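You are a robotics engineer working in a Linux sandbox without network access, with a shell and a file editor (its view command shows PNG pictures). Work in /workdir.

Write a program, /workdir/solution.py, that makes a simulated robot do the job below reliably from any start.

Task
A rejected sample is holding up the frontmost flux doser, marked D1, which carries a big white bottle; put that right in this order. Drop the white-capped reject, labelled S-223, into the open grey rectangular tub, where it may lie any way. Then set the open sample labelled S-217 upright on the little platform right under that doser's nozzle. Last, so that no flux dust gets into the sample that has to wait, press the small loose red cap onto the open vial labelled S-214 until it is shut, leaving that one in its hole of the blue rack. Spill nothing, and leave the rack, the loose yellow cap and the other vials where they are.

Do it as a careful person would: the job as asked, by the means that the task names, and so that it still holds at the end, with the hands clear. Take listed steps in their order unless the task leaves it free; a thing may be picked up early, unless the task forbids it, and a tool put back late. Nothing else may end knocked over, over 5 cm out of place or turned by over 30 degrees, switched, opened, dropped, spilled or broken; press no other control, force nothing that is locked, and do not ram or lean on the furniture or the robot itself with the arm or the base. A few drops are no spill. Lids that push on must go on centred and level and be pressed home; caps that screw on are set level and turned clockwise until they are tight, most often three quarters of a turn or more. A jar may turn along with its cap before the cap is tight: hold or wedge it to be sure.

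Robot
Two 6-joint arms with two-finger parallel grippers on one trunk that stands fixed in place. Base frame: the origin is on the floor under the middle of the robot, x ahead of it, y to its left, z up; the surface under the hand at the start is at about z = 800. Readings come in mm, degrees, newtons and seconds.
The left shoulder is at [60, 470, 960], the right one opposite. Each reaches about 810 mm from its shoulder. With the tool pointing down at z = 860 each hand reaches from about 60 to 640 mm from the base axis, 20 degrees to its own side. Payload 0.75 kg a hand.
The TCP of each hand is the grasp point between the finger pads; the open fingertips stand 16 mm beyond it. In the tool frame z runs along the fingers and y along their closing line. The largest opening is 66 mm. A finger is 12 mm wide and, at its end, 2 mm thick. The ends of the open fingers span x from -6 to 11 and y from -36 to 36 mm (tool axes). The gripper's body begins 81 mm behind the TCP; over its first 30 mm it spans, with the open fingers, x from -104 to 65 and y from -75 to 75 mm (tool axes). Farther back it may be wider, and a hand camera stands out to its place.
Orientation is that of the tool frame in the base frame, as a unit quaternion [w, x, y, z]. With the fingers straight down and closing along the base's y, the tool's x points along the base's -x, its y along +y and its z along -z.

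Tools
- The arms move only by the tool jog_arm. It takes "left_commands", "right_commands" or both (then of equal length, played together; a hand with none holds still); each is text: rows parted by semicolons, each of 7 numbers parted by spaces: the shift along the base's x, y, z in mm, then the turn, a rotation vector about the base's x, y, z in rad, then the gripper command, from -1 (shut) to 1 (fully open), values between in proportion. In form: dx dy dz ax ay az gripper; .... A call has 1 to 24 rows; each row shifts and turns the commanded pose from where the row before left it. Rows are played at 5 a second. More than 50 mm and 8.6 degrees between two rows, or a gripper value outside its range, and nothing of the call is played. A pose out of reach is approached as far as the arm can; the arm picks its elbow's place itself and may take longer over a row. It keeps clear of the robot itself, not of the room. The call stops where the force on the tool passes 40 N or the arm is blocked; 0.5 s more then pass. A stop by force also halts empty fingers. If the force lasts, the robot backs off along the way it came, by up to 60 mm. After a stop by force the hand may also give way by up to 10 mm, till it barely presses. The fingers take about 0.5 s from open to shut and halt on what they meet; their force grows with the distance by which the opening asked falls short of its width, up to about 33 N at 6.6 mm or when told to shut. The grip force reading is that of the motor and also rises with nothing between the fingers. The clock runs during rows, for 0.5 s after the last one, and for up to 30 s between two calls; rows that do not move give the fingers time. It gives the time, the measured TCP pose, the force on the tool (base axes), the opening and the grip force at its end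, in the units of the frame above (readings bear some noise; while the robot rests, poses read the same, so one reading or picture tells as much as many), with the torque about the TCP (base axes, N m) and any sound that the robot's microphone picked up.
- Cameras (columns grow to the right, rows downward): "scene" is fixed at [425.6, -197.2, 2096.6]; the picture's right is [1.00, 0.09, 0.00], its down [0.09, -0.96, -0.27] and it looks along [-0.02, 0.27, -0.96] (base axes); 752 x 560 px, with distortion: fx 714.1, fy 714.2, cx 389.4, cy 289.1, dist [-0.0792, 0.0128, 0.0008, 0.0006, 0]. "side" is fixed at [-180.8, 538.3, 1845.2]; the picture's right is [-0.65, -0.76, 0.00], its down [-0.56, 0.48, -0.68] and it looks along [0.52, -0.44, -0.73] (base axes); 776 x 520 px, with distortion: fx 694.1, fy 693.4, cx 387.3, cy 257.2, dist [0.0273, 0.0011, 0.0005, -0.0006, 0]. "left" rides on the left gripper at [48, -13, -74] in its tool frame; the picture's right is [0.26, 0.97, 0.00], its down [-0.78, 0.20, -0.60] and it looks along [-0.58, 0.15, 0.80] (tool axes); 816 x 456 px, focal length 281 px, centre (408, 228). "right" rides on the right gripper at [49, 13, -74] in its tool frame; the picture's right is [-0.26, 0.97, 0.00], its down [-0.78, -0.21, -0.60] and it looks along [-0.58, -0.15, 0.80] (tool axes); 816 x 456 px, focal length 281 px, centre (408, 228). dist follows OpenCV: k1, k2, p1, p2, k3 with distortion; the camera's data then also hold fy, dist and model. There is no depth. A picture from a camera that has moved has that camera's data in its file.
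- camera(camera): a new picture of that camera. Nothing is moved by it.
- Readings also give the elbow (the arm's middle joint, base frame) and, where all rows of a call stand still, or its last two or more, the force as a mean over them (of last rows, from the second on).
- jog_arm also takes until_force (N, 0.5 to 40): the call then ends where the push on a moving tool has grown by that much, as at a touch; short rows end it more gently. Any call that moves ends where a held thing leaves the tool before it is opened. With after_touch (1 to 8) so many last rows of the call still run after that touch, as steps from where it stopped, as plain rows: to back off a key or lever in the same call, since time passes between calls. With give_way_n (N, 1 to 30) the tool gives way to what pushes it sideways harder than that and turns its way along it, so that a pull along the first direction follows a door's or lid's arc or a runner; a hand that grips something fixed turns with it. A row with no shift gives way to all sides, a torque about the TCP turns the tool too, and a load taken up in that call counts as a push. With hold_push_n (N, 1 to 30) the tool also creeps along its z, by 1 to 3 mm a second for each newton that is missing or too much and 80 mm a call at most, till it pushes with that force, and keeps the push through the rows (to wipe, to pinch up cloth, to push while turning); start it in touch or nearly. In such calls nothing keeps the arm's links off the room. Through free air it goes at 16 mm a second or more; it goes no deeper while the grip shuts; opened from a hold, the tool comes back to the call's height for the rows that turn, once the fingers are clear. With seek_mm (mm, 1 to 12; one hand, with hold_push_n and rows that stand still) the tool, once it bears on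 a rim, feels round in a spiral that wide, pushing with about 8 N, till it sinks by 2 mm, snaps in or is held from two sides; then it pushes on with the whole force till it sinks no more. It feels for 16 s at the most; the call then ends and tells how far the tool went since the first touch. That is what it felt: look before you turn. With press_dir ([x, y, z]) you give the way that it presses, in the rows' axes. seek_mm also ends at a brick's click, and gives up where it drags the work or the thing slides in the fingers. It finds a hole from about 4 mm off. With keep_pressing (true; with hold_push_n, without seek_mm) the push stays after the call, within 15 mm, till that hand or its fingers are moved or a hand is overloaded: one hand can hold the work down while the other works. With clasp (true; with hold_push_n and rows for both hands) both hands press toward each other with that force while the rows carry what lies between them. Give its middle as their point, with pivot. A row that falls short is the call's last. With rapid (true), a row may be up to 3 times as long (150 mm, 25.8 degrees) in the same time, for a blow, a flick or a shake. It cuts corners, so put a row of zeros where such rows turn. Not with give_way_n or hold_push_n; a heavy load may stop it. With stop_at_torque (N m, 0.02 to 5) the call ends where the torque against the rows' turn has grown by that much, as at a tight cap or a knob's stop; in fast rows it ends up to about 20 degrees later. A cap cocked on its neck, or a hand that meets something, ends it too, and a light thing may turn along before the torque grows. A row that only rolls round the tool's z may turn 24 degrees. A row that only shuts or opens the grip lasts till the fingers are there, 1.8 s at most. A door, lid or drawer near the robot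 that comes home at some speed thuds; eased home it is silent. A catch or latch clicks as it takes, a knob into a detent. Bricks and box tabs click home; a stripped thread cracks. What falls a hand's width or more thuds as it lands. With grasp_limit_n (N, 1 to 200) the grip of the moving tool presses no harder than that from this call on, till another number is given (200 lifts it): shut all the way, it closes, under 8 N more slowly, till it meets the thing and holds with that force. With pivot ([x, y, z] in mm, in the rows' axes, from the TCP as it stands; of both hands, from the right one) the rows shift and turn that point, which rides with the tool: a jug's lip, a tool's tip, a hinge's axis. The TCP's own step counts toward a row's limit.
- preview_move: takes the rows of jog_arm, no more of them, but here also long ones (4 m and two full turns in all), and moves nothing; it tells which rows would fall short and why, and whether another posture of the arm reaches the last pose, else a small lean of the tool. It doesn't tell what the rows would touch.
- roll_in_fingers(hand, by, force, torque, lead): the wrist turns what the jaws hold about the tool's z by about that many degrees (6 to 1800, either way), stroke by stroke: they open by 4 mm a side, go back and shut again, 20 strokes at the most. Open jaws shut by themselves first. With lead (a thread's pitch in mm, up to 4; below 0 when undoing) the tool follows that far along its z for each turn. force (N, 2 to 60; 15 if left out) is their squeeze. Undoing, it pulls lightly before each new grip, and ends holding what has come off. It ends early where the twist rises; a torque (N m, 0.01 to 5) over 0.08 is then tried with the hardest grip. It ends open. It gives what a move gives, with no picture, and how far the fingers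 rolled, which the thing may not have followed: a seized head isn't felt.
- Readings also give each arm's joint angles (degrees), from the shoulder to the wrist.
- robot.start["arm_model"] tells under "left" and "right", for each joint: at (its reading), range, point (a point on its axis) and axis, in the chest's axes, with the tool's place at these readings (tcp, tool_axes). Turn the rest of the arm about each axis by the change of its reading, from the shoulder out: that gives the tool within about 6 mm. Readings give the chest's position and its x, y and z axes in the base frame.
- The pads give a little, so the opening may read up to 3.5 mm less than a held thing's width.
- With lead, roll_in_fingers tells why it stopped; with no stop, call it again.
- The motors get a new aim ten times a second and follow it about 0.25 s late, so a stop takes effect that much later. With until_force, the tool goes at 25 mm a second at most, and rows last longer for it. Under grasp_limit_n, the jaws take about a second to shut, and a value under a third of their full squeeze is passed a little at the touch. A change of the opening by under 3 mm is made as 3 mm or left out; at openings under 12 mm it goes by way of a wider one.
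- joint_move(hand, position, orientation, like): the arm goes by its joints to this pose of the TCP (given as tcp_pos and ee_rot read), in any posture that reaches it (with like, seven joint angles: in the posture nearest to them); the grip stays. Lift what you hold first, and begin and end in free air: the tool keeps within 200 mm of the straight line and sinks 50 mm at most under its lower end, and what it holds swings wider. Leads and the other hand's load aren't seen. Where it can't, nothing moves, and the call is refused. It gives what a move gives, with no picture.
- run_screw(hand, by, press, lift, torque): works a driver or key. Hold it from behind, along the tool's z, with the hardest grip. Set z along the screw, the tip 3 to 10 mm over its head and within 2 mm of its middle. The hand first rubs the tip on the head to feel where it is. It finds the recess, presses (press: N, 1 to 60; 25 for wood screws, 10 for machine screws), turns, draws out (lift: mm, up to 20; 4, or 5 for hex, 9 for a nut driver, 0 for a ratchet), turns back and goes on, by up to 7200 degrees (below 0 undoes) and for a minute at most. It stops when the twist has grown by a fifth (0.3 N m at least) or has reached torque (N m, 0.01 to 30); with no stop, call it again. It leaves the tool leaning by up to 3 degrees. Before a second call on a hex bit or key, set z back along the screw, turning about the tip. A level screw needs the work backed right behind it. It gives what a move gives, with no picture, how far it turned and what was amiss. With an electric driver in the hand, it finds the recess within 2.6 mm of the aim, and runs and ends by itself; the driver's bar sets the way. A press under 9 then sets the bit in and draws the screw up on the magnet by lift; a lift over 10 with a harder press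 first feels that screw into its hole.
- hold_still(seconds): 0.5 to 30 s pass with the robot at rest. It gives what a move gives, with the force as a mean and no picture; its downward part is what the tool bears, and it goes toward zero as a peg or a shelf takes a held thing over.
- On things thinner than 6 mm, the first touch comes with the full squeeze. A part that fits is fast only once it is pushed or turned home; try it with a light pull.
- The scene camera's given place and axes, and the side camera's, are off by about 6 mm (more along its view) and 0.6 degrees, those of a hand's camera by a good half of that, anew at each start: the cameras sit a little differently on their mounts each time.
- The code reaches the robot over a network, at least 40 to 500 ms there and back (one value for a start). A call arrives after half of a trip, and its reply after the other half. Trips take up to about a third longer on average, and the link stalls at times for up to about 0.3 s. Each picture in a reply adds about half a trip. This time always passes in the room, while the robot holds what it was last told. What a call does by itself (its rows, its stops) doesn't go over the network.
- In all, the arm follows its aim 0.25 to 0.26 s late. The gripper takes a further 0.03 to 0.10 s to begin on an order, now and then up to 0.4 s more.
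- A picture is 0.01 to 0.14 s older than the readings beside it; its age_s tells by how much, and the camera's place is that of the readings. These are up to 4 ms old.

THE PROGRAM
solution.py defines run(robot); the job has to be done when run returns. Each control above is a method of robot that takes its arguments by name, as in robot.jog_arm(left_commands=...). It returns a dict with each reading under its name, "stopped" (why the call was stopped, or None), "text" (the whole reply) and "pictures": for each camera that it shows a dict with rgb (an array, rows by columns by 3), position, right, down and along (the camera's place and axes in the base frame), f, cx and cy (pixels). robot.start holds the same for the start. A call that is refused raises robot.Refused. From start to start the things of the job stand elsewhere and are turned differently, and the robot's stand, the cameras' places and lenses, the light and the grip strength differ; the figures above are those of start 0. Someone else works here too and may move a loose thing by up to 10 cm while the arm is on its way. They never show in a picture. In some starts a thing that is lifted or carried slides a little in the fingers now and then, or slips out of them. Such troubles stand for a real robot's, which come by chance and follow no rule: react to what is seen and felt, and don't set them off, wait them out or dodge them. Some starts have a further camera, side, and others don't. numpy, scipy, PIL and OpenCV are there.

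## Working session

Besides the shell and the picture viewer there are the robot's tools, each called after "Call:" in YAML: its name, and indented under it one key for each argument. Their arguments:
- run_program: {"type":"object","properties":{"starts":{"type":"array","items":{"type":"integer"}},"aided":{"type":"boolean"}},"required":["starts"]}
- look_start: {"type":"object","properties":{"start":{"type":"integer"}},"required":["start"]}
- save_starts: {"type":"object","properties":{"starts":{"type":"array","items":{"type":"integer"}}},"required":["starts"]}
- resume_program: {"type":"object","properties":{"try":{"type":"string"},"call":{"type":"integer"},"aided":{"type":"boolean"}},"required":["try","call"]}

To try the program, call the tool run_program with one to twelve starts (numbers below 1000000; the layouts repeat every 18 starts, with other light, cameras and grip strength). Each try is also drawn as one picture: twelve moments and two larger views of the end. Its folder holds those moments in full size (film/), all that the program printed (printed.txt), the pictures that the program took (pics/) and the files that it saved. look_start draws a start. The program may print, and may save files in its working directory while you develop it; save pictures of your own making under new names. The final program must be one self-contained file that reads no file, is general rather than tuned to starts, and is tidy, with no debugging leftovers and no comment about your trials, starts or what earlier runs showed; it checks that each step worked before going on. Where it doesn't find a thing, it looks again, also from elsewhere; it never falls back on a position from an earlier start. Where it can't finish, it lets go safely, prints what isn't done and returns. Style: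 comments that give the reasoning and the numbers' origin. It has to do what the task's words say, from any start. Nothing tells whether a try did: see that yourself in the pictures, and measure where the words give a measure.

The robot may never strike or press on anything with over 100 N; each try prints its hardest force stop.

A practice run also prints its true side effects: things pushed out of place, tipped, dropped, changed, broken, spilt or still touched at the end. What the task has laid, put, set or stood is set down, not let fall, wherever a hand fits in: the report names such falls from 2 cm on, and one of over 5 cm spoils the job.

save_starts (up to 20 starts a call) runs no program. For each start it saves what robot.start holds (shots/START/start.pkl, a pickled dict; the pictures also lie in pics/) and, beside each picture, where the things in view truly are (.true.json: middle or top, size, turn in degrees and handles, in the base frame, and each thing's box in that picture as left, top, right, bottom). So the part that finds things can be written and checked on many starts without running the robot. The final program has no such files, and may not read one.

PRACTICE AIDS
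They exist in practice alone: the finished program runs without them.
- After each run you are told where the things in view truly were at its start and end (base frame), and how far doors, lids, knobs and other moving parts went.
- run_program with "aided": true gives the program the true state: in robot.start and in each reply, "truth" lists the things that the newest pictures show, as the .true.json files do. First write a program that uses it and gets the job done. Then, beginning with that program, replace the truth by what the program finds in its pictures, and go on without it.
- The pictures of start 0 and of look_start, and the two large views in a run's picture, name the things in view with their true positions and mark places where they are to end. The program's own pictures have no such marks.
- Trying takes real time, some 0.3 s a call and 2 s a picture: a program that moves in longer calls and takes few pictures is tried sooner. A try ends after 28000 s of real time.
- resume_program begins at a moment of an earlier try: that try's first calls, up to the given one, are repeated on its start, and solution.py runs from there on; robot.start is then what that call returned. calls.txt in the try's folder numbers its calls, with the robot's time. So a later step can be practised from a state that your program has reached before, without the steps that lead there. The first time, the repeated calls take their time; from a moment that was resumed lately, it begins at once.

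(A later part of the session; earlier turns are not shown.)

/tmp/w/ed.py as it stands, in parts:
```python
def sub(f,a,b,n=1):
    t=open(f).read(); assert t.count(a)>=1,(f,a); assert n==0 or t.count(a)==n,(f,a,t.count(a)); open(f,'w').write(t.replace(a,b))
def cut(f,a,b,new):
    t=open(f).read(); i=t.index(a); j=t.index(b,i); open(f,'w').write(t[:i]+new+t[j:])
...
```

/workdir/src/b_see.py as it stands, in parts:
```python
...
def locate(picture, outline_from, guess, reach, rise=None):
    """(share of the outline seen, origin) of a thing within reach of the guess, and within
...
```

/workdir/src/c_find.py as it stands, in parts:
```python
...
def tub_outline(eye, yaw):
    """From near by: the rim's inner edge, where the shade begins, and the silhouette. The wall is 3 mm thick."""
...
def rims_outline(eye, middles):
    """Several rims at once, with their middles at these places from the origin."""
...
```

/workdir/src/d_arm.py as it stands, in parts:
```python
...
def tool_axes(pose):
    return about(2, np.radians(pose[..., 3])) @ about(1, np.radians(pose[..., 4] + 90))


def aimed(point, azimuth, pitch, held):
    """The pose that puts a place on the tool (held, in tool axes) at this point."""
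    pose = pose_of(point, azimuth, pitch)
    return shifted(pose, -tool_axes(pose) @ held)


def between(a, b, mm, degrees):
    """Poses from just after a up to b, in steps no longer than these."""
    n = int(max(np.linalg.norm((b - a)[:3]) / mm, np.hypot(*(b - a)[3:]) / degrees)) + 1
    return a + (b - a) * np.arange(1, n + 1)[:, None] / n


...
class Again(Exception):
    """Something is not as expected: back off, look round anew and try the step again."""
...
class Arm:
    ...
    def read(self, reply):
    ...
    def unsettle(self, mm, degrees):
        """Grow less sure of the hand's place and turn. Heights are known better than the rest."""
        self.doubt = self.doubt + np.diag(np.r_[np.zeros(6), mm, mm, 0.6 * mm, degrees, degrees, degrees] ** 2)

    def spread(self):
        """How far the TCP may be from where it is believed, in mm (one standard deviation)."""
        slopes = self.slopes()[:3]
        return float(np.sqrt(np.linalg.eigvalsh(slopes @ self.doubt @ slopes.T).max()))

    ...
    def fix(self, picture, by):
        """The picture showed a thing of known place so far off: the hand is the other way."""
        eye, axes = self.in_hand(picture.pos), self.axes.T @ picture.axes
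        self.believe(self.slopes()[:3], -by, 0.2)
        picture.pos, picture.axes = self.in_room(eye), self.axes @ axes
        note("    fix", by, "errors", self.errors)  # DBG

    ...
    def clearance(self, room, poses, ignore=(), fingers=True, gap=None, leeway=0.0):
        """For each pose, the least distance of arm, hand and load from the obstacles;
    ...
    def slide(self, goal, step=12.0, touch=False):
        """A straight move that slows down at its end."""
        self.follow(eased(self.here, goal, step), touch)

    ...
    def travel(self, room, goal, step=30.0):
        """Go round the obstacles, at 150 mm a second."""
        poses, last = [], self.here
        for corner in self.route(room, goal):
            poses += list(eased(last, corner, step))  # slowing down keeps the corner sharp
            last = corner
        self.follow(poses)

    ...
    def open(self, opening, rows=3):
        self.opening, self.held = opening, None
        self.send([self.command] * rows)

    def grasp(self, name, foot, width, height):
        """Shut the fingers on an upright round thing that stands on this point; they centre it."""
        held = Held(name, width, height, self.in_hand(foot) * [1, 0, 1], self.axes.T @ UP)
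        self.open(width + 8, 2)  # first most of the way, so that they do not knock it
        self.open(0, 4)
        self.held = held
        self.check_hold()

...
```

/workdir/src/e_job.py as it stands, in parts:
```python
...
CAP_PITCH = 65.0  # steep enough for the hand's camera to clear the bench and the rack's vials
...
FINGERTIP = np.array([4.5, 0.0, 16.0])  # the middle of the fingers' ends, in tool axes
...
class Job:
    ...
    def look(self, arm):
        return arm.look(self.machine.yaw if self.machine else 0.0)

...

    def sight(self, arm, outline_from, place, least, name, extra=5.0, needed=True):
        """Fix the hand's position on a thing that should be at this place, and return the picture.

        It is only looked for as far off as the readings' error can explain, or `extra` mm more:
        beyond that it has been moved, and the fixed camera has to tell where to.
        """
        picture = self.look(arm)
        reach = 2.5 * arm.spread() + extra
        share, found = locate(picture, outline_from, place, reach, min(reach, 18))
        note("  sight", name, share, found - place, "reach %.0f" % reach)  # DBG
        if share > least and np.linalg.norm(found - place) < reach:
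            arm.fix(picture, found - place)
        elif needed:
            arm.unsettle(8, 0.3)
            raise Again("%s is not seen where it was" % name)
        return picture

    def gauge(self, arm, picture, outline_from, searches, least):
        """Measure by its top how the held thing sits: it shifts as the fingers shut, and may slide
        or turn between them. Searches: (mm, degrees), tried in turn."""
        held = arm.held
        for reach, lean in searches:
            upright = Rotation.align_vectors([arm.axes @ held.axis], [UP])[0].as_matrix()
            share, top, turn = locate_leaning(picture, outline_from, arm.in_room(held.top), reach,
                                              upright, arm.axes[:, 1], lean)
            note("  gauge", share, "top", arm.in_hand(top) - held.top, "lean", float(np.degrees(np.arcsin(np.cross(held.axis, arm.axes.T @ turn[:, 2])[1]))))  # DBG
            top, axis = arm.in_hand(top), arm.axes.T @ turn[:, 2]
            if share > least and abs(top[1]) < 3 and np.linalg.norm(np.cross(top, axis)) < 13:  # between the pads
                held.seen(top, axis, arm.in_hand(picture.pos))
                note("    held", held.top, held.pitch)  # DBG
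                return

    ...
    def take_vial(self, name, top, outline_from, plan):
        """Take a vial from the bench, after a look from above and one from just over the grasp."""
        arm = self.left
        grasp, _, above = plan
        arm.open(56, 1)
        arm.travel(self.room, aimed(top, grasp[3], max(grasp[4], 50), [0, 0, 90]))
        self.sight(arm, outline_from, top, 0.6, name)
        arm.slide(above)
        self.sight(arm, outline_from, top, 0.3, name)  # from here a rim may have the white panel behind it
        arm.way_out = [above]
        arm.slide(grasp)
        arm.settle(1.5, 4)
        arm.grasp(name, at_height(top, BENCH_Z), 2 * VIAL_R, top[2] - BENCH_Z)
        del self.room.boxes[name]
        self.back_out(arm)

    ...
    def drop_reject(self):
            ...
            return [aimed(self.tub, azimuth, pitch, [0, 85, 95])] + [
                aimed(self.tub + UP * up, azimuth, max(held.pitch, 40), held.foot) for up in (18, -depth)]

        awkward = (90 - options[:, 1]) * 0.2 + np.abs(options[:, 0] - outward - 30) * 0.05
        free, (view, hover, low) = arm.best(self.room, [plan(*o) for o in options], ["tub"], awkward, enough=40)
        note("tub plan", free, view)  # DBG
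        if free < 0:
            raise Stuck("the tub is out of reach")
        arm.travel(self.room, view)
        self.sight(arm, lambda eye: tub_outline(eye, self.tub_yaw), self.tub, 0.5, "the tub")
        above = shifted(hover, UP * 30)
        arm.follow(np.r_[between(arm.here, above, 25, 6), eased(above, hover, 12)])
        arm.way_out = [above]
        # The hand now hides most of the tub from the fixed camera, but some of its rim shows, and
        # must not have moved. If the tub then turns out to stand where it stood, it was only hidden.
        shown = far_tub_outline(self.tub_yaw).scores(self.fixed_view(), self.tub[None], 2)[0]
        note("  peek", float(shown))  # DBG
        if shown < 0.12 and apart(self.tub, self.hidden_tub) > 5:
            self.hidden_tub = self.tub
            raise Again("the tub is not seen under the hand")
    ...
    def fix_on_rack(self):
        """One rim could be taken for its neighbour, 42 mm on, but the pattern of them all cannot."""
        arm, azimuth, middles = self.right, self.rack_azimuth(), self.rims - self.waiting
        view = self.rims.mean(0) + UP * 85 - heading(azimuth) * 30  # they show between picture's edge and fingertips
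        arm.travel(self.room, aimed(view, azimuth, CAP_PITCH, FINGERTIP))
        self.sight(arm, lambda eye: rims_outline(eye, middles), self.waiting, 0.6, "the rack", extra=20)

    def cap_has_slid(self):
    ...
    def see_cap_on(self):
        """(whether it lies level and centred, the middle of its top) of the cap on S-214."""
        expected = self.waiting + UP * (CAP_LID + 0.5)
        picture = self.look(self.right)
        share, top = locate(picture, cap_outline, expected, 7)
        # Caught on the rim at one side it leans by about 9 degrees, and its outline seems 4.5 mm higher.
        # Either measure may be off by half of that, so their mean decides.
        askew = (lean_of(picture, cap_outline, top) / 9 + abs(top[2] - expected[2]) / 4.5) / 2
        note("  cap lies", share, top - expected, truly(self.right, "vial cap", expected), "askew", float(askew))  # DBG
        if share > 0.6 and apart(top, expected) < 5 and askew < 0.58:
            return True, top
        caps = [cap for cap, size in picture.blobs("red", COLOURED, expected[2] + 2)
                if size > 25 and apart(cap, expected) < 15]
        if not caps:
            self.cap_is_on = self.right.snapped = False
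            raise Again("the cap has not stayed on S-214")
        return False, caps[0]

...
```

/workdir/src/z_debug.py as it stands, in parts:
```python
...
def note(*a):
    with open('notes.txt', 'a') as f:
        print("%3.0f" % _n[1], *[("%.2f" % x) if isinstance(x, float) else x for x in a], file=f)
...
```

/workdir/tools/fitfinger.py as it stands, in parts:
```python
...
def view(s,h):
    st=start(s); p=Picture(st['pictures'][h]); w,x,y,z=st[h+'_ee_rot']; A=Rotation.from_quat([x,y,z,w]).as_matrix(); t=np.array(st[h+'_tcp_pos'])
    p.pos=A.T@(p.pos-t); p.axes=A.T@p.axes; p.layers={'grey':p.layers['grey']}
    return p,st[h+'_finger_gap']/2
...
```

```bash
cd /workdir && sed -n 1,330p src/d_arm.py
```

```text
# ---------------------------------------------------------------------------
# The arms
# ---------------------------------------------------------------------------
# A pose is (x, y, z, azimuth, pitch) in mm and degrees: the TCP, the compass direction in
# which the fingers lean, and how far they point down. They always close on the level.
def pose_of(point, azimuth, pitch):
    return np.r_[point, azimuth, pitch].astype(float)


def shifted(pose, by):
    return pose + np.r_[by, 0, 0]


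def tool_axes(pose):
    return about(2, np.radians(pose[..., 3])) @ about(1, np.radians(pose[..., 4] + 90))


def aimed(point, azimuth, pitch, held):
    """The pose that puts a place on the tool (held, in tool axes) at this point."""
    pose = pose_of(point, azimuth, pitch)
    return shifted(pose, -tool_axes(pose) @ held)


def between(a, b, mm, degrees):
    """Poses from just after a up to b, in steps no longer than these."""
    n = int(max(np.linalg.norm((b - a)[:3]) / mm, np.hypot(*(b - a)[3:]) / degrees)) + 1
    return a + (b - a) * np.arange(1, n + 1)[:, None] / n


def eased(a, b, mm):
    """Like between, with the last step split in three that get shorter."""
    poses = np.r_[[a], between(a, b, mm, mm / 4)]
    return np.r_[poses[1:-1], b + (poses[-2] - b) * np.array([[0.4], [0.12], [0]])]


class Linkage:
    """One arm's geometry, taken from the robot's own arm model.

    Joints, in radians: base, shoulder, elbow, forearm roll, wrist pitch, wrist roll.
    """
    # Plans keep within these angles: 5 degrees or more inside the joints' ends, and 14 degrees
    # from a straight elbow or wrist, near which small moves of the tool need large ones of the joints.
    LOW, HIGH = np.radians([[-150, -80, 14, -170, 14, -170], [150, 78, 138, 170, 121, 170]])

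    def __init__(self, start, hand):
        model = start["arm_model"][hand]
        points = np.array(model["point"], float)
        self.shoulder = np.array(start["chest position"]) + points[1]
        self.upper = np.linalg.norm(points[3] - points[1])
        self.fore = np.linalg.norm(points[5] - points[3])
        self.hand = np.linalg.norm(np.array(model["tcp"]) - points[5])

    def forward(self, q):
        """(elbow, wrist, TCP, tool axes) for joints q."""
        base = about(2, q[..., 0])
        elbow = self.shoulder + (base @ about(1, q[..., 1]))[..., 2] * self.upper
        forearm = base @ about(1, q[..., 1] + q[..., 2] - np.pi / 2)
        wrist = elbow + forearm[..., 0] * self.fore
        axes = forearm @ about(0, q[..., 3]) @ about(1, q[..., 4]) @ about(0, q[..., 5]) @ about(1, np.pi / 2)
        return elbow, wrist, wrist + axes[..., 2] * self.hand, axes

    def inverse(self, tcp, axes):
        """Joints with the elbow up and the wrist bent forward; the elbow is straight beyond reach."""
        w = tcp - axes[..., 2] * self.hand - self.shoulder
        d = np.linalg.norm(w, axis=-1)
        a, b = self.upper, self.fore
        base = np.arctan2(w[..., 1], w[..., 0])
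        shoulder = np.arccos(w[..., 2] / d) - np.arccos(np.clip((a * a + d * d - b * b) / (2 * a * d), -1, 1))
        elbow = np.pi - np.arccos(np.clip((a * a + b * b - d * d) / (2 * a * b), -1, 1))
        forearm = about(2, base) @ about(1, shoulder + elbow - np.pi / 2)
        m = np.swapaxes(forearm, -1, -2) @ axes @ about(1, -np.pi / 2)
        return np.stack([base, shoulder, elbow, np.arctan2(m[..., 1, 0], -m[..., 2, 0]),
                         np.arccos(np.clip(m[..., 0, 0], -1, 1)), np.arctan2(m[..., 0, 1], m[..., 0, 2])], -1)

    def levers(self, q):
        """The TCP's shift per radian of each joint, as columns."""
        return (self.forward(q + np.eye(6) * 1e-5)[2] - self.forward(q)[2]).T * 1e5

    def torques(self, q, point, force):
        """The joints' torques (N m) that make the place `point` of the tool push with this force."""
        _, _, tcp, axes = self.forward(np.r_[[q], q + np.eye(6) * 1e-5])
        places = tcp + axes @ point
        return (places[1:] - places[0]) @ force * 100

    def slack(self, q):
        """Degrees left to the nearest of the joints' limits or, if they are fewer, the millimetres to
        spare over the trunk's plate (x under 88, z under 882), from which the robot keeps the wrist 55 mm."""
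        over_trunk = np.linalg.norm(np.maximum(self.forward(q)[1][..., ::2] - [88, 882], 0), axis=-1) - 55
        return np.minimum(np.degrees(np.minimum(q - self.LOW, self.HIGH - q)).min(-1), over_trunk)


def hand_hull(gap):
    """Points on the hand's outside in tool axes: (body, fingers). The sizes are those of the
    robot's description, and for the parts behind it as measured in the fixed cameras."""
    rail = grid([-26, 30], span(75, 18.75), [-108, -76])
    wrist = grid([-25, 25], [-32, 0, 32], [-215, -190, -165, -140, -115])
    bracket = np.array([(x, y, z) for y in (-23, 0, 23)
                        for x, z in ((-88, -92), (-106, -112), (-106, -132), (-75, -150), (-55, -112))])
    camera = grid([40, 65], [-26, 0, 26], [-95, -72])
    fingers = np.array([(x * side, (gap / 2 + y) * hand, z) for side in (-1, 1) for hand in (-1, 1)
                        for x, y, z in ((6, 2, 16), (11, 7, -6), (19, 15, -32), (28, 24, -58), (28, 0, -58))])
    return np.r_[rail, wrist, bracket, camera], fingers


class Room:
    """The obstacles, as upright boxes."""

    def __init__(self):
        self.boxes = {}

    def put_machine(self, machine):
        for name, (x0, x1, y0, y1, bottom, top) in FIXED_BOXES.items():
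            middle = machine.to_world([(x0 + x1) / 2, (y0 + y1) / 2, 0])
            self.put(name, middle, machine.yaw, x1 - x0, y1 - y0, top, bottom)

    def put(self, name, middle, yaw, length, width, top, bottom=BENCH_Z):
        self.boxes[name] = (at_height(middle, (top + bottom) / 2), about(2, np.radians(yaw)),
                            np.array([length, width, top - bottom]) / 2)

    def distance(self, points, ignore=()):
        """From each point to the nearest box; below 0 inside one, and 120 at most."""
        nearest = np.full(points.shape[:-1], np.inf)
        flat = points.reshape(-1, 3)
        low, high = flat.min(0), flat.max(0)
        for name, (middle, turn, half) in self.boxes.items():
            extent = np.abs(turn) @ half + 120  # farther boxes do not matter
            if name in ignore or (middle + extent < low).any() or (middle - extent > high).any():
                continue
            over = np.abs((points - middle) @ turn) - half
            outside = np.sqrt((np.maximum(over, 0) ** 2).sum(-1))
            nearest = np.minimum(nearest, outside + np.minimum(over.max(-1), 0))
        return np.minimum(nearest, 120)


    """Something is not as expected: back off, look round anew and try the step again."""


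class Stuck(Exception):
    """A step cannot be done."""


class Held:
    """A round thing in the fingers: the middle of its underside and its axis, in tool axes."""

    def __init__(self, name, width, height, foot, axis):
        self.name, self.width, self.height, self.foot, self.axis = name, width, height, foot, axis

    @property
    def top(self):
        return self.foot + self.axis * self.height

    @property
    def pitch(self):
        """The tool's pitch at which the thing is upright."""
        return float(np.degrees(np.arctan2(-self.axis[2], -self.axis[0])))

    def upright(self, foot, azimuth):
        """The pose that stands the thing upright on this point."""
        return aimed(foot, azimuth, self.pitch, self.foot)

    def seen(self, top, axis, eye):
        """Weigh a picture's measure of the top and the axis against what was known.

        A picture is good to 0.3 mm across the line of sight, but only to 3 mm along it and to
        2 degrees. A firm hold is good to 1 mm; what slides in it goes mostly along its upright axis.
        """
        sight = (top - eye) / np.linalg.norm(top - eye)
        shift, turn = top - self.top, Rotation.align_vectors([axis], [self.axis])[0]
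        turned = turn.magnitude() > np.radians(4.5)
        doubt = np.eye(3) * (4 if turned else 1) ** 2 + np.outer(self.axis, self.axis) * 2 ** 2
        if np.linalg.norm(np.cross(shift, sight)) > 2.5:
            doubt += np.eye(3) * 1.5 ** 2 + np.outer(self.axis, self.axis) * 8 ** 2
        top = self.top + doubt @ np.linalg.solve(doubt + np.eye(3) * 0.3 ** 2 + np.outer(sight, sight) * 3 ** 2, shift)
        self.axis = (turn ** (1.0 if turned else 0.3)).apply(self.axis)
        self.foot = top - self.axis * self.height

    def hull(self):
        frame = np.array([np.cross(self.axis, [0, 1, 0]), (0, 1, 0), self.axis])
        return self.foot + grid([-CAP_R, CAP_R], [-CAP_R, CAP_R], np.linspace(0, self.height, 3)) @ frame


class Arm:
    """One arm: where its hand truly is, which ways are free, and how to get it there despite its soft joints."""

    # The joints' friction leaves each joint behind its command. Rows: moving down (-) and up (+)
    # in angle; in degrees, as measured in slow steps. The shoulder's share when it lifts the arm
    # grows with the reach, and is added in lag().
    LAG = np.radians([[-0.05, 0.0, -0.6, -0.15, -0.25, 0.0], [0.15, -0.1, -0.1, 0.15, 0.1, 0.15]])
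    LIFT_LAG = np.radians(0.0048)  # per mm of reach
    STIFFNESS = np.array([170, 170, 330, 100, 110, 100])  # N m per rad, from pushes on the bench
    # The readings' errors are followed by a Kalman filter. Its state: the six joints' offsets
    # (degrees), then a shift (mm) and a turn (degrees) for the rest, which is mostly the fixed
    # camera's error. These are their spreads before anything has been seen.
    FIRST_DOUBT = np.array([0.8, 0.6, 0.8, 2.4, 1.5, 2.2, 10, 10, 4, 0.3, 0.3, 0.5])
    OPEN = 66.0

    def __init__(self, robot, hand):
        self.robot, self.hand, self.other = robot, hand, None
        self.link = Linkage(robot.start, hand)
        self.errors, self.doubt = np.zeros(12), np.diag(self.FIRST_DOUBT ** 2)
        self.learnt = np.zeros((2, 6))  # what this arm's lag has beyond LAG
        self.rising = np.ones(6, int)
        self.opening = self.OPEN
        self.held = None
        self.way_out = []  # poses that lead back into free air, the first one last
        self.mounts = []  # the camera's errors of place, as pictures of the fingers have shown them
        self.snapped = False
        self.read(robot.start)
        self.last_look = self.q
        self.command = self.q  # the joint angles that the robot aims at
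        self.pose = pose_of(self.tcp, bearing(self.axes[:, 1]) - 90, 90)
        self.gauge_camera(robot.start["pictures"][hand])

    def read(self, reply):
        w, x, y, z = reply[self.hand + "_ee_rot"]
        self.read_tcp = np.array(reply[self.hand + "_tcp_pos"], float)
        self.read_axes = Rotation.from_quat([x, y, z, w]).as_matrix()
        self.q = self.link.inverse(self.read_tcp, self.read_axes)
        self.read_joints = list(reply[self.hand + "_joint angles"])
        self.gap = reply[self.hand + "_finger_gap"]
        self.force = np.array(reply[self.hand + "_wrist_force"], float)
        self.snapped |= any("heard" in line and "snap" in line for line in reply["text"].splitlines())
        self.reply = reply  # DBG

    def true_pose(self, errors):
        """(TCP, tool axes) if the readings have these errors."""
        tcp, axes = self.link.forward(self.q + np.radians(errors[..., :6]))[2:]
        return tcp + errors[..., 6:9], Rotation.from_rotvec(errors[..., 9:], degrees=True).as_matrix() @ axes

    def joints(self, poses):
        """The joints' readings at which the tool truly has these poses."""
        turn = Rotation.from_rotvec(self.errors[9:], degrees=True).as_matrix()
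        q = self.link.inverse(poses[..., :3] - self.errors[6:9], turn.T @ tool_axes(poses))
        return q - np.radians(self.errors[:6])

    @property
    def tcp(self):
        return self.true_pose(self.errors)[0]

    @property
    def axes(self):
        return self.true_pose(self.errors)[1]

    @property
    def here(self):
        """The pose that the hand is at."""
        azimuth = self.pose[3] + (bearing(self.axes[:, 1]) - 90 - self.pose[3] + 180) % 360 - 180
        fingers = self.axes[:, 2]
        return pose_of(self.tcp, azimuth, np.degrees(np.arctan2(-fingers[2], fingers @ heading(azimuth))))

    def in_room(self, place):
        return self.tcp + self.axes @ place

    def in_hand(self, point):
        return self.axes.T @ (point - self.tcp)

    # --- seeing ---

    def slopes(self):
        """How the TCP (rows 0 to 2) and the tool's turn (rows 3 to 5) change with each of the errors."""
        tcp, axes = self.true_pose(self.errors + np.eye(12) * 1e-3)
        return np.c_[tcp - self.tcp, Rotation.from_matrix(axes @ self.axes.T).as_rotvec(degrees=True)].T * 1e3

    def believe(self, slopes, surprise, noise, gate=np.inf):
        """Take a measurement into the filter, unless it is more than `gate` spreads off."""
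        inverse = np.linalg.inv(slopes @ self.doubt @ slopes.T + np.eye(3) * noise ** 2)
        if surprise @ inverse @ surprise > gate ** 2:
            return False
        gain = self.doubt @ slopes.T @ inverse
        self.errors, self.doubt = self.errors + gain @ surprise, self.doubt - gain @ slopes @ self.doubt
        return True

    def unsettle(self, mm, degrees):
        """Grow less sure of the hand's place and turn. Heights are known better than the rest."""
        self.doubt = self.doubt + np.diag(np.r_[np.zeros(6), mm, mm, 0.6 * mm, degrees, degrees, degrees] ** 2)

    def spread(self):
        """How far the TCP may be from where it is believed, in mm (one standard deviation)."""
        slopes = self.slopes()[:3]
        return float(np.sqrt(np.linalg.eigvalsh(slopes @ self.doubt @ slopes.T).max()))

    def gauge_camera(self, data):
        """The camera sits some millimetres off its given place: the open fingers show how."""
        if self.gap > 45 and len(self.mounts) < 7:
            picture = Picture(data)
            picture.pos = self.read_axes.T @ (picture.pos - self.read_tcp)
            picture.axes = self.read_axes.T @ picture.axes
            share, offset = locate(picture, lambda eye: finger_outline(self.gap), np.zeros(3), 10)
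            note("    fingers", self.hand, share, offset)  # DBG
            if share > 0.8:
                self.mounts.append(offset)

    def look(self, bench_yaw):
        """A picture from this hand, with the camera's true place and axes."""
        data = self.robot.camera(camera=self.hand)["pictures"][self.hand]
        self.gauge_camera(data)
        picture = Picture(data)
        # Joint offsets leave some 4 mm and a quarter of a degree unexplained after a long move.
        moved = min(np.degrees(np.linalg.norm(self.q - self.last_look)), 60)
        self.unsettle(0.5 + 0.06 * moved, 0.03 + 0.004 * moved)
        self.last_look = self.q
        turn = picture.true_turn(bench_yaw)
        if turn is not None:
            surprise = Rotation.from_matrix(turn @ self.read_axes @ self.axes.T).as_rotvec(degrees=True)
            if not self.believe(self.slopes()[3:], surprise, 0.15, gate=5):
                note("    OUTLIER", surprise)  # DBG
                self.unsettle(0, 0.3)  # slanted edges can mislead; if it keeps coming, it is true
        mount = np.median(self.mounts, 0) if self.mounts else 0
        picture.pos = self.in_room(self.read_axes.T @ (picture.pos - self.read_tcp) - mount)
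        picture.axes = self.axes @ self.read_axes.T @ picture.axes
        note("    turn", None if turn is None else surprise)  # DBG
        keep(picture, self, bench_yaw)  # DBG
        return picture

    def fix(self, picture, by):
        """The picture showed a thing of known place so far off: the hand is the other way."""
        eye, axes = self.in_hand(picture.pos), self.axes.T @ picture.axes
        self.believe(self.slopes()[:3], -by, 0.2)
        picture.pos, picture.axes = self.in_room(eye), self.axes @ axes
        note("    fix", by, "errors", self.errors)  # DBG

    # --- planning ---

    def clearance(self, room, poses, ignore=(), fingers=True, gap=None, leeway=0.0):
        """For each pose, the least distance of arm, hand and load from the obstacles;
        under -50 where the pose lies beyond the arm's limits by more than the leeway."""
        q = self.joints(poses)
```

```bash
cd /workdir && sed -n 330,581p src/d_arm.py; cat src/z_debug.py; cat /tmp/w/ed.py
```

```text
        q = self.joints(poses)
        elbow, wrist = (p + self.errors[6:9] for p in self.link.forward(q + np.radians(self.errors[:6]))[:2])
        # Balls along the links: (share of the link, radius).
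        upper, fore = np.array([(0.5, 30), (0.75, 30), (1, 52)]), np.array(
            [(0.15, 48), (0.3, 42), (0.45, 22), (0.6, 22), (0.72, 34), (0.86, 38), (1, 38)])
        balls = np.concatenate([a[..., None, :] + (b - a)[..., None, :] * parts[:, :1] for a, b, parts in
                                ((self.link.shoulder + 0 * elbow, elbow, upper), (elbow, wrist, fore))], -2)
        body, tips = hand_hull(max(self.gap, self.opening) if gap is None else gap)
        hull = np.vstack([body] + [tips] * fingers + ([self.held.hull()] if fingers and self.held else []))
        hull = poses[..., None, :3] + hull @ np.swapaxes(tool_axes(poses), -1, -2)
        radii = np.r_[upper[:, 1], fore[:, 1], np.zeros(hull.shape[-2])]
        points = np.concatenate([balls, hull], -2)
        free = room.distance(points, ignore)
        if "bench" not in ignore:
            free = np.minimum(free, points[..., 2] - BENCH_Z)
        slack = self.link.slack(q) + leeway
        return np.where(slack < 0, slack - 50, (free - radii).min(-1))

    def best(self, room, plans, ignore=(), cost=0.0, enough=25.0, **hull):
        """(clearance, plan) of the best of these plans, each a list of poses. Clearance counts up to
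        `enough`, and distance from the joints' limits up to 20 degrees; `cost` is taken off, in mm."""
        plans = np.array(plans)
        free = self.clearance(room, plans, ignore, **hull).min(1)
        slack = self.link.slack(self.joints(plans)).min(1)
        k = (np.minimum(free, enough) + 0.4 * np.minimum(slack, 20) - cost).argmax()
        return float(free[k]), plans[k]

    def route(self, room, goal, margin=40.0):
        """Corners of a short way to the goal that keeps the margin where it can."""
        start = self.here
        leeway = max(1 - self.link.slack(self.joints(start)), 0)  # the arm may stand beyond the limits of the plans
        ends = np.minimum(self.clearance(room, np.array([start, goal]), leeway=leeway), margin)

        def cost(a, b):
            """A straight move's length in steps, and more where it passes closer than the margin."""
            poses = between(a, b, 15, 5)
            # Near either end no more room can be asked for than there is at that end.
            from_ends = np.linalg.norm(poses[:, None, :3] - [start[:3], goal[:3]], axis=2)
            wanted = np.minimum(margin, (ends - 2 + 0.25 * from_ends).min(1))
            free = self.clearance(room, poses, leeway=leeway)
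            jumps = np.abs(np.diff(self.joints(np.r_[[a], poses]), axis=0)).max() > 0.6
            if jumps or (free < np.minimum(wanted, 12)).any() or (free < -50).any():
                return np.inf
            return len(poses) + (np.maximum(wanted - free, 0) ** 2).sum() / 25

        direct = cost(start, goal)
        if direct < len(between(start, goal, 15, 5)) + 2:
            return [goal]
        # Otherwise search a graph of free poses scattered round both ends, and above them.
        random = np.random.default_rng(0)
        nodes = start + (goal - start) * random.choice([0, 0, 0.25, 0.5, 0.75, 1, 1], (900, 1))
        size = random.uniform(0.1, 1, (900, 1))
        nodes += size * random.uniform([-220, -220, -30, -50, -25], [120, 220, 380, 50, 25], (900, 5))
        if self.held:  # it keeps its lean
            nodes[:, 4] = np.clip(nodes[:, 4], *sorted((start[4], goal[4])))
        raised = [shifted(end, UP * h) for end in (start, goal) for h in (50, 100, 170)]
        nodes = np.r_[raised, nodes]
        nodes = np.r_[[start, goal], nodes[self.clearance(room, nodes) > 0.7 * margin][:130]]
        # Edges start at their bare length and are only checked once a shortest way uses them.
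        steps = np.abs(nodes[:, None] - nodes)
        costs = np.maximum(np.linalg.norm(steps[..., :3], axis=2) / 15, np.hypot(steps[..., 3], steps[..., 4]) / 5)
        costs += np.maximum(np.abs(self.joints(nodes)[:, None] - self.joints(nodes)).max(2) - 3.3, 0) * 1e3 + 1
        checked = {}
        best = (direct, [goal])
        for _ in range(1500):
            before = dijkstra(costs, indices=0, return_predecessors=True)[1]
            way = [1]
            while way[0] > 0:
                way.insert(0, before[way[0]])
            if way[0] < 0:
                break
            edges = list(zip(way, way[1:]))
            if sum(costs[e] for e in edges) * 1.25 >= best[0]:
                break
            for i, j in edges:
                if (i, j) not in checked:
                    checked[i, j] = costs[i, j] = cost(nodes[i], nodes[j]) + 1
            total = sum(costs[e] for e in edges)
            if total < best[0]:
                best = (total, list(nodes[way[1:]]))
        if not np.isfinite(best[0]):
            raise Stuck("the %s arm finds no free way" % self.hand)
        return best[1]

    # --- moving ---

    def lag(self, q, rising):
        """By how much each joint's command has to lead it, as it moves up (1) or down (0) in angle."""
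        lag = (self.LAG + self.learnt)[rising, np.arange(6)]
        if not rising[1]:
            lag[1] -= self.LIFT_LAG * apart(self.link.forward(q)[2], self.link.shoulder)
        return lag

    def rows(self, commands):
        """These joint commands as rows of jog_arm, each with the command that it ends at."""
        rows, last = [], self.command
        for q in commands:
            (p0, p1), (r0, r1) = self.link.forward(np.array([last, q]))[2:]
            shift, turn = p1 - p0, Rotation.from_matrix(r1 @ r0.T).as_rotvec()
            n = int(max(np.linalg.norm(shift) / 48, np.linalg.norm(turn) / 0.145)) + 1  # the limits of a row
            text = " ".join("%.5f" % v for v in (*shift / n, *turn / n, 2 * self.opening / self.OPEN - 1))
            rows += [(text, last + (q - last) * (k + 1) / n) for k in range(n)]
            last = q
        return rows

    def anchor(self):
        """Make the robot's command known. Rows only shift it, and at the start and after a stop it
        lies up to a centimetre from the readings; a joint move to the present pose pins it."""
        self.command = self.q + self.resting(self.q)
        tcp, axes = self.link.forward(self.command)[2:]
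        x, y, z, w = Rotation.from_matrix(axes).as_quat().tolist()
        try:
            self.read(self.robot.joint_move(hand=self.hand, position=tcp.tolist(), orientation=[w, x, y, z],
                                            like=self.read_joints))
        except self.robot.Refused:
            note("REFUSED anchor")  # DBG
            pass  # then the offset is learnt along with the lag

    def send(self, commands, **options):
        """Play these joint commands. Returns why the robot stopped early, or None."""
        rows = self.rows(commands)
        for k in range(0, len(rows), 24):
            call = rows[k:k + 24]
            reply = self.robot.jog_arm(**{self.hand + "_commands": ";".join(text for text, _ in call)}, **options)
            self.read(reply)
            self.command = call[-1][1]
            trace(self, reply)  # DBG
            if reply["stopped"] or "out of reach" in reply["text"]:
                note("stopped", reply["stopped"], [l for l in reply["text"].splitlines() if "reach" in l])  # DBG
                self.other.read(reply)
                self.other.anchor()  # a stop resets the commands of both arms
                self.anchor()
                return reply["stopped"] or "out of reach"
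        return None

    def resting(self, q):
        """The lag in the middle of the friction's band, where the joints do not creep."""
        return (self.lag(q, np.zeros(6, int)) + self.lag(q, np.ones(6, int))) / 2

    def drive(self, path, learn=True):
        """Go through these joint angles with each joint's command led by its lag."""
        commands, last, rising = [], self.q, self.rising
        command, since = self.command, self.q  # since: where each joint last turned back
        for q in np.clip(path, self.link.LOW - 0.05, self.link.HIGH + 0.05):  # never to the joints' very ends
            moves = np.abs(q - last) > 0.0004
            now = np.where(moves, q > last, rising).astype(int)
            since = np.where(now != rising, last, since)
            if moves[1] and abs((last + self.lag(last, now) - command)[1]) > 0.012:
                # Take up the shoulder's wide band before the other joints set off.
                band = np.eye(6)[1] * (last + self.lag(last, now) - command)
                commands += [command + band * share for share in (0.65, 0.9)]
            rising, last = now, np.where(moves, q, last)
            command = np.where(moves, q + self.lag(q, rising), command)
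            commands.append(command)
        self.rising = rising
        stopped = self.send(commands + [command, command])  # the arm follows late, and swings in
        if learn and not stopped:
            self.learnt[rising, np.arange(6)] += 0.6 * np.where(np.abs(last - since) > 0.0004, last - self.q, 0)
            self.learnt = np.clip(self.learnt, -0.025, 0.025)
        return stopped

    def follow(self, poses, touch=False):
        """Go through these poses. Unless a touch is intended, a stop means that something is amiss."""
        self.pose = np.array(poses[-1], float)
        stopped = self.drive(self.joints(np.asarray(poses)), learn=not touch)
        note("    follow", self.hand, self.pose, "err", self.tcp - self.pose[:3], "F", self.force, "gap", self.gap)  # DBG
        self.check_hold()
        if stopped and not touch:
            raise Again(stopped)

    def slide(self, goal, step=12.0, touch=False):
        """A straight move that slows down at its end."""
        self.follow(eased(self.here, goal, step), touch)

    def settle(self, tolerance=1.0, rise=0.0, tries=8):
        """Close in on the present pose, on the level to the tolerance and in height to twice that.

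        In small steps the joints stick and then jump by half a degree, but after a run-up of a
        degree or so they land within about 0.5 mm of where they did before. So the three large
        joints repeat the same run-up with a corrected aim, while the wrist stays as it is.
        """
        inward = heading(bearing(self.link.shoulder - self.tcp))
        run_up = inward * 9 + np.cross(UP, inward) * 7 + UP * rise
        for left in range(tries, -1, -1):
            miss = self.pose[:3] - self.tcp
            near = max(np.hypot(miss[0], miss[1]), abs(miss[2]) / 2) < tolerance
            if near or not left:
                return near
            way = miss + run_up * np.array([[0.5], [1], [1], [0.7], [0.45], [0.25], [0.12], [0.04], [0]])
            steps = np.linalg.solve(self.link.levers(self.q)[:, :3], way.T).T
            stopped = self.drive(self.q + np.pad(steps, ((0, 0), (0, 3))))
            if stopped:
                raise Again(stopped)
            note("      trim", 3, "err", self.tcp - self.pose[:3])  # DBG

    def travel(self, room, goal, step=30.0):
        """Go round the obstacles, at 150 mm a second."""
        poses, last = [], self.here
        for corner in self.route(room, goal):
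            poses += list(eased(last, corner, step))  # slowing down keeps the corner sharp
            last = corner
        self.follow(poses)

    def relax(self):
        """Take off what the command presses beyond a touch; the joints' friction keeps the hand there."""
        self.send([self.q + self.resting(self.q)] * 2)

    def press(self, place, most):
        """Push this place of the tool straight down, harder step by step, till something snaps,
        the force reads `most` or what is pushed gives way.

        The joints give like springs, the wrist most, so a command that just lies lower would also
        skid sideways. Each joint is led by the torque that the push asks of it instead.
        """
        base, spot, sideways = self.q + self.resting(self.q), self.in_room(place), np.zeros(3)
        for newtons in range(10, 57, 4):
            lead = self.link.torques(self.q, place, sideways - UP * newtons) / self.STIFFNESS
            stopped = self.send([base + lead] * 2)
            sideways -= 0.8 * at_height(self.in_room(place) - spot, 0)  # newtons per mm of drift
            note("    press", newtons, "F", self.force, "drift", self.in_room(place) - spot, self.snapped, truly(self, "vial cap", spot))  # DBG
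            if self.snapped or stopped or self.force[2] > most or self.in_room(place)[2] < spot[2] - 6:
                break
        self.relax()

    def open(self, opening, rows=3):
        self.opening, self.held = opening, None
        self.send([self.command] * rows)

    def grasp(self, name, foot, width, height):
        """Shut the fingers on an upright round thing that stands on this point; they centre it."""
        held = Held(name, width, height, self.in_hand(foot) * [1, 0, 1], self.axes.T @ UP)
        self.open(width + 8, 2)  # first most of the way, so that they do not knock it
        self.open(0, 4)
        self.held = held
        self.check_hold()

    def deepen_hold(self, place):
        """Push this place of the fingers down onto the bench on which the held thing stands.
        A grip of 3 N lets it slide up between them under a push of 18 N."""
        self.send([self.command] * 2, grasp_limit_n=3)
        lead = self.link.torques(self.q, place, -UP * 18) / self.STIFFNESS
        self.send([self.q + self.resting(self.q) + lead] * 3)
        self.send([self.command] * 2, grasp_limit_n=200)  # which lifts the limit
        self.relax()
        self.check_hold()

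    def check_hold(self):
        """The fingers must stand apart by the held thing's width; their pads give by up to 3.5 mm."""
        if self.held and not -5 < self.gap - self.held.width < 2:
            name = self.held.name
            self.open(self.held.width + 20)
            raise Again("%s is not in the fingers" % name)


import pickle, sys
np.set_printoptions(precision=1, suppress=True, linewidth=220)
_n = [0, 0.0, {}, 0]
def note(*a):
    with open('notes.txt', 'a') as f:
        print("%3.0f" % _n[1], *[("%.2f" % x) if isinstance(x, float) else x for x in a], file=f)
def keep(p, arm=None, yaw=None):
    _n[0] += 1
    f = sys._getframe(1); names = []
    while f and len(names) < 8:
        names.append(f.f_code.co_name); f = f.f_back
    tag = [n for n in names if n not in ('look', 'fix_on_doser', 'views', 'sight', 'foot_from_seat')][0]
    d = dict(jpg=cv2.imencode('.png', p.rgb)[1], position=p.pos, right=p.axes[:, 0], down=p.axes[:, 1], along=p.axes[:, 2], f=p.focal[0], fy=p.focal[1], cx=p.centre[0], cy=p.centre[1], dist=p.dist, yaw=yaw)
    if arm is not None: d.update(tcp=arm.tcp, axes=arm.axes, gap=arm.gap, errors=arm.errors, q=arm.q, held=arm.held and (arm.held.foot, arm.held.axis), hand=arm.hand, pose=arm.pose, truth=arm.reply.get('truth'))
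    pickle.dump(d, open('k%03d_%s.pkl' % (_n[0], tag), 'wb'))
    note('  picture', _n[0], tag)
def truly(arm, name, near):
    T = [t for t in arm.reply.get('truth') or [] if t['name'] == name]
    if T:
        t = min(T, key=lambda t: apart(t['centre'], near))
        return name, t['centre'], t['tilt']
    return ''
def trace(arm, reply):
    _n[1] = reply['time_s']; _n[3] += 1
    for l in reply['text'].splitlines():
        if 'heard' in l: note('  !!', l)
    for t in reply.get('truth') or []:
        if t['name'] in ('reject tub', 'small vial rack', 'rejected sample vial'):
            old = _n[2].get(t['name'])
            if old is not None and np.linalg.norm(np.subtract(old, t['centre'])) > 3 and not (t['name'][:8] == 'rejected' and arm.opening == 0): note('  truth moved', t['name'], old, t['centre'], t['tilt'])
            _n[2][t['name']] = t['centre']
BIAS = np.zeros(3)
def sub(f,a,b,n=1):
    t=open(f).read(); assert t.count(a)>=1,(f,a); assert n==0 or t.count(a)==n,(f,a,t.count(a)); open(f,'w').write(t.replace(a,b))
def cut(f,a,b,new):
    t=open(f).read(); i=t.index(a); j=t.index(b,i); open(f,'w').write(t[:i]+new+t[j:])
a,b,c,d,e=['/workdir/src/'+n for n in ('a_geom.py','b_see.py','c_find.py','d_arm.py','e_job.py')]
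```

```bash
cd /workdir && cp -r src /tmp/w/src_072 && cat > /tmp/w/e73.py <<'EOF'
exec(open('/tmp/w/ed.py').read())
cut(e, '    def sight(self, arm, outline_from', '    def gauge(self, arm', '''    def fix_by(self, arm, picture, outline_from, place, least, extra):
        """Fix the hand's position on a thing that should be at this place. Returns whether it is seen.

        It is only looked for as far off as the readings' error can explain, or `extra` mm more:
        beyond that it has been moved, and the fixed camera has to tell where to.
        """
        reach = 2.5 * arm.spread() + extra
        share, found = locate(picture, outline_from, place, reach, min(reach, 18))
        note("  sight", sys._getframe(1).f_locals.get("name"), share, found - place, "reach %.0f" % reach)  # DBG
        seen = share > least and np.linalg.norm(found - place) < reach
        if seen:
            arm.fix(picture, found - place)
        return seen

    def lose_sight(self, arm, name):
        arm.unsettle(8, 0.3)  # the hand may also be farther off than was thought
        raise Again("%s is not seen where it was" % name)

    def sight(self, arm, outline_from, place, least, name, extra=5.0, needed=True):
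        """Take a picture from where the hand is, fix its position by the thing and return the picture."""
        picture = self.look(arm)
        if not self.fix_by(arm, picture, outline_from, place, least, extra) and needed:
            self.lose_sight(arm, name)
        return picture

    def first_sight(self, arm, view, outline_from, place, least, name, extra=5.0):
        """Go to this view and fix the hand's position by the thing. What lies behind it can hide its
        outline, as the white panel does a white rim; then it is looked at from other directions."""
        arm.travel(self.room, view)
        if self.fix_by(arm, self.look(arm), outline_from, place, least, extra):
            return
        in_hand = tool_axes(view).T @ (place - view[:3])  # so it keeps its place in the picture
        for turn, tilt in ((0, 25 if view[4] < 70 else -20), (30, 0), (-30, 0)):
            other = aimed(place, view[3] + turn, view[4] + tilt, in_hand)
            note("  other view", turn, tilt, float(arm.clearance(self.room, between(view, other, 15, 5)).min()))  # DBG
            if arm.clearance(self.room, between(view, other, 15, 5)).min() > 30:
                arm.slide(other, 25)
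                seen = self.fix_by(arm, self.look(arm), outline_from, place, least, extra)
                arm.slide(view, 25)
                if seen:
                    return
        self.lose_sight(arm, name)

''')
sub(e, '''        arm.travel(self.room, aimed(top, grasp[3], max(grasp[4], 50), [0, 0, 90]))
        self.sight(arm, outline_from, top, 0.6, name)
''', '''        self.first_sight(arm, aimed(top, grasp[3], max(grasp[4], 50), [0, 0, 90]), outline_from, top, 0.6, name)
''')
sub(e, '''        arm.travel(self.room, view)
        self.sight(arm, lambda eye: tub_outline(eye, self.tub_yaw), self.tub, 0.5, "the tub")
''', '''        self.first_sight(arm, view, lambda eye: tub_outline(eye, self.tub_yaw), self.tub, 0.5, "the tub")
''')
sub(e, '''        arm.travel(self.room, view)
        self.sight(arm, cap_outline, self.cap, 0.7, "the red cap")
        arm.slide(hover)
''', '''        self.first_sight(arm, view, cap_outline, self.cap, 0.7, "the red cap")
        arm.slide(hover)
''')
sub(e, '''        arm.travel(self.room, aimed(view, azimuth, CAP_PITCH, FINGERTIP))
        self.sight(arm, lambda eye: rims_outline(eye, middles), self.waiting, 0.6, "the rack", extra=20)
''', '''        self.first_sight(arm, aimed(view, azimuth, CAP_PITCH, FINGERTIP), lambda eye: rims_outline(eye, middles),
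                         self.waiting, 0.6, "the rack", extra=20)
''')
sub(e, 'askew < 0.58', 'askew < 0.48')
sub('/workdir/src/z_debug.py', "'sight', 'foot_from_seat'", "'sight', 'first_sight', 'foot_from_seat'")
EOF
python3 /tmp/w/e73.py && python3 tools/build.py && sed -n '/def see_cap_on/,/def press_cap/p' src/e_job.py; cat /tmp/w/shares.py
```

```text
    def see_cap_on(self):
        """(whether it lies level and centred, the middle of its top) of the cap on S-214."""
        expected = self.waiting + UP * (CAP_LID + 0.5)
        picture = self.look(self.right)
        share, top = locate(picture, cap_outline, expected, 7)
        # Caught on the rim at one side it leans by about 9 degrees, and its outline seems 4.5 mm higher.
        # Either measure may be off by half of that, so their mean decides.
        askew = (lean_of(picture, cap_outline, top) / 9 + abs(top[2] - expected[2]) / 4.5) / 2
        note("  cap lies", share, top - expected, truly(self.right, "vial cap", expected), "askew", float(askew))  # DBG
        if share > 0.6 and apart(top, expected) < 5 and askew < 0.48:
            return True, top
        caps = [cap for cap, size in picture.blobs("red", COLOURED, expected[2] + 2)
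                if size > 25 and apart(cap, expected) < 15]
        if not caps:
            self.cap_is_on = self.right.snapped = False
            raise Again("the cap has not stayed on S-214")
        return False, caps[0]

    def press_cap(self):
import glob,re,numpy as np,collections,sys
S=collections.defaultdict(list)
for f in sorted(glob.glob('/workdir/runs/0[3-9]*/notes.txt')):
    run=f.split('/')[3]
    if int(run[:3])<int(sys.argv[1]): continue
    prev=None;k=0;tag=''
    for l in open(f):
        w=l.split()
        if len(w)>3 and w[1]=='picture':
            tag=w[3]; k=k+1 if tag==prev else 0; prev=tag
        m=re.search(r'(sight .*?|in cup|cap lies|lifted|gauge|watch|peek) (-?\d\.\d\d)',l)
        if m and 'AGAIN' not in l: S[tag,min(k,2) if tag in('take_vial','take_reject','lay_cap_on','take_cap','seat_sample') else 0,m[1]].append((float(m[2]),run))
for k,v in sorted(S.items()):
    v.sort(); x=np.array([a for a,_ in v]); print(*k,len(v),np.percentile(x,[0,3,10,50]).round(2),[r[:3]+':'+r[9:] for _,r in v[:2]])
```

Call:
run_program:
  starts: [605006]

```text
start 605006: the program ran to its end; ended at 198 s after 105 calls; force stops 0; side effects: none; picture: runs/073_start605006/film.png
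truly, at the start (base frame, mm): rejected sample vial middle [706.0, 320.0, 1026.0], turned -90.0 degrees; reject tub middle [267.0, 64.0, 856.0], turned 127.0 degrees; sample vial middle [430.0, 193.0, 831.0], turned -99.0 degrees; first doser stand top [706.0, 320.0, 995.0], turned -90.0 degrees; sample vial middle [471.0, -172.0, 835.0], turned -90.0 degrees; front mixer cup middle [481.0, 433.0, 1206.0], turned to 0.0 degrees (shut 0.0, open 360.0); front mixer clamp middle [471.0, 434.0, 1268.0], turned to 0.0 degrees (shut 0.0, open 155.0); front clamp shoe middle [471.0, 453.0, 1273.0], slid to -0.0 (shut 0.0, open 4.0); jar lid middle [485.0, -475.0, 859.0], turned -90.0 degrees; jar lid middle [485.0, -390.0, 859.0], turned -90.0 degrees; limestone jar middle [485.0, -475.0, 831.0], turned -90.0 degrees; iron ore jar middle [485.0, -390.0, 831.0], turned -90.0 degrees; vial cap middle [350.0, -300.0, 804.0], turned -90.0 degrees; vial cap middle [471.0, -256.0, 865.0], turned -90.0 degrees; reset switch middle [521.0, 278.0, 860.0], turned to 60.0 degrees (shut 0.0, open 60.0); dosed sample vial middle [471.0, -256.0, 835.0], turned -90.0 degrees
truly, at the end (base frame, mm): rejected sample vial middle [268.0, 65.0, 835.0], turned -127.0 degrees; reject tub middle [267.0, 64.0, 856.0], turned 127.0 degrees; sample vial middle [706.0, 321.0, 1026.0], turned -82.0 degrees; first doser stand top [706.0, 320.0, 995.0], turned -90.0 degrees; sample vial middle [472.0, -170.0, 835.0], turned -82.0 degrees; front mixer cup middle [481.0, 433.0, 1206.0], turned to 0.0 degrees (shut 0.0, open 360.0); front clamp shoe middle [471.0, 453.0, 1273.0], slid to -0.0 (shut 0.0, open 4.0); front mixer clamp middle [471.0, 434.0, 1268.0], turned to 0.0 degrees (shut 0.0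, open 155.0); jar lid middle [485.0, -475.0, 859.0], turned -90.0 degrees; jar lid middle [485.0, -390.0, 859.0], turned -90.0 degrees; vial cap middle [350.0, -300.0, 804.0], turned -90.0 degrees; limestone jar middle [485.0, -475.0, 831.0], turned -90.0 degrees; iron ore jar middle [485.0, -390.0, 831.0], turned -90.0 degrees; sponge middle [500.0, -650.0, 816.0]; vial cap middle [471.0, -256.0, 865.0], turned -90.0 degrees
truly, parts that move: front mixer cup turns from 0 (shut) to 360 (open) degrees: 0 at the start, 0 to 0 on the way, 0 at the end; front mixer clamp turns from 0 (shut) to 155 (open) degrees: 0 at the start, 0 to 0 on the way, 0 at the end; front clamp shoe slides from 0 (shut) to 4 (open) mm: -0 at the start, -0 to -0 on the way, -0 at the end; reset switch turns from 0 (shut) to 60 (open) degrees: 60 at the start, 60 to 60 on the way, 60 at the end; extraction switch turns from 0 (shut) to 60 (open) degrees: 60 at the start, 60 to 60 on the way, 60 at the end; main switch turns from 0 (shut) to 90 (open) degrees: 90 at the start, 90 to 90 on the way, 90 at the end; doser dial turns from 0 (shut) to 135 (open) degrees: 0 at the start, 0 to 0 on the way, 0 at the end; grams dial turns from 0 (shut) to 100 (open) degrees: 0 at the start, 0 to 0 on the way, 0 at the end
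Done.
```

```bash
cd /workdir && grep -E "sight|other view|AGAIN|askew|stopped" runs/073_start605006/notes.txt | cut -c1-140; ls runs/073_start605006 | head -50 | tr '\n' ' '
```

```text
 18   sight D1 0.84 [16.9  1.7  1.6] reach 56
 21   sight D1 0.86 [ 0.9  0.6 -0.8] reach 11
 24   sight D1 0.73 [ 0.5  0.  -0.1] reach 10
 29   sight D1 0.67 [ 0.5  0.6 -0.2] reach 7
 38   sight the tub 0.69 [ 2.9  0.7 -1.2] reach 20
 65   sight S-217 0.78 [-1.1 -2.6  1.1] reach 16
 69   sight S-217 0.41 [0.1 0.1 1. ] reach 15
 86   sight D1 0.79 [-2.7  0.9 -0.5] reach 26
 89   sight D1 0.80 [ 0.3  0.1 -0.1] reach 7
 92   sight D1 0.55 [ 1.3  0.5 -0.2] reach 9
 96   sight D1 0.70 [-0.   0.1  0. ] reach 7
102   sight D1 0.93 [-1.1 -0.4 -0. ] reach 9
118   sight the rack 0.79 [13.1  0.6 -1.1] reach 50
124   sight the red cap 1.00 [ 0.2 -0.9 -2. ] reach 14
126   sight the red cap 1.00 [-0.  -0.8 -0.3] reach 8
153   sight S-214 0.86 [-2.4  1.6  1.2] reach 13
156   sight S-214 0.64 [ 1.3 -0.2 -0.9] reach 11
169   cap lies 0.92 [-0.2  1.   2. ]  askew 0.32
190   cap lies 0.90 [0.4 1.8 0.9]  askew 0.19
calls.txt film film.png k001_fixed_view.pkl k002_view_doser.pkl k003_take_reject.pkl k004_take_reject.pkl k005_take_reject.pkl k006_drop_reject.pkl k007_fixed_view.pkl k008_fixed_view.pkl k009_fixed_view.pkl k010_take_vial.pkl k011_take_vial.pkl k012_seat_sample.pkl k013_seat_sample.pkl k014_seat_sample.pkl k015_seat_sample.pkl k016_seat_sample.pkl k017_fixed_view.pkl k018_fix_on_rack.pkl k019_take_cap.pkl k020_take_cap.pkl k021_take_cap.pkl k022_cap_has_slid.pkl k023_cap_has_slid.pkl k024_cap_has_slid.pkl k025_cap_has_slid.pkl k026_lay_cap_on.pkl k027_lay_cap_on.pkl k028_see_cap_on.pkl k029_see_cap_on.pkl notes.txt pics printed.txt solution.py 
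```

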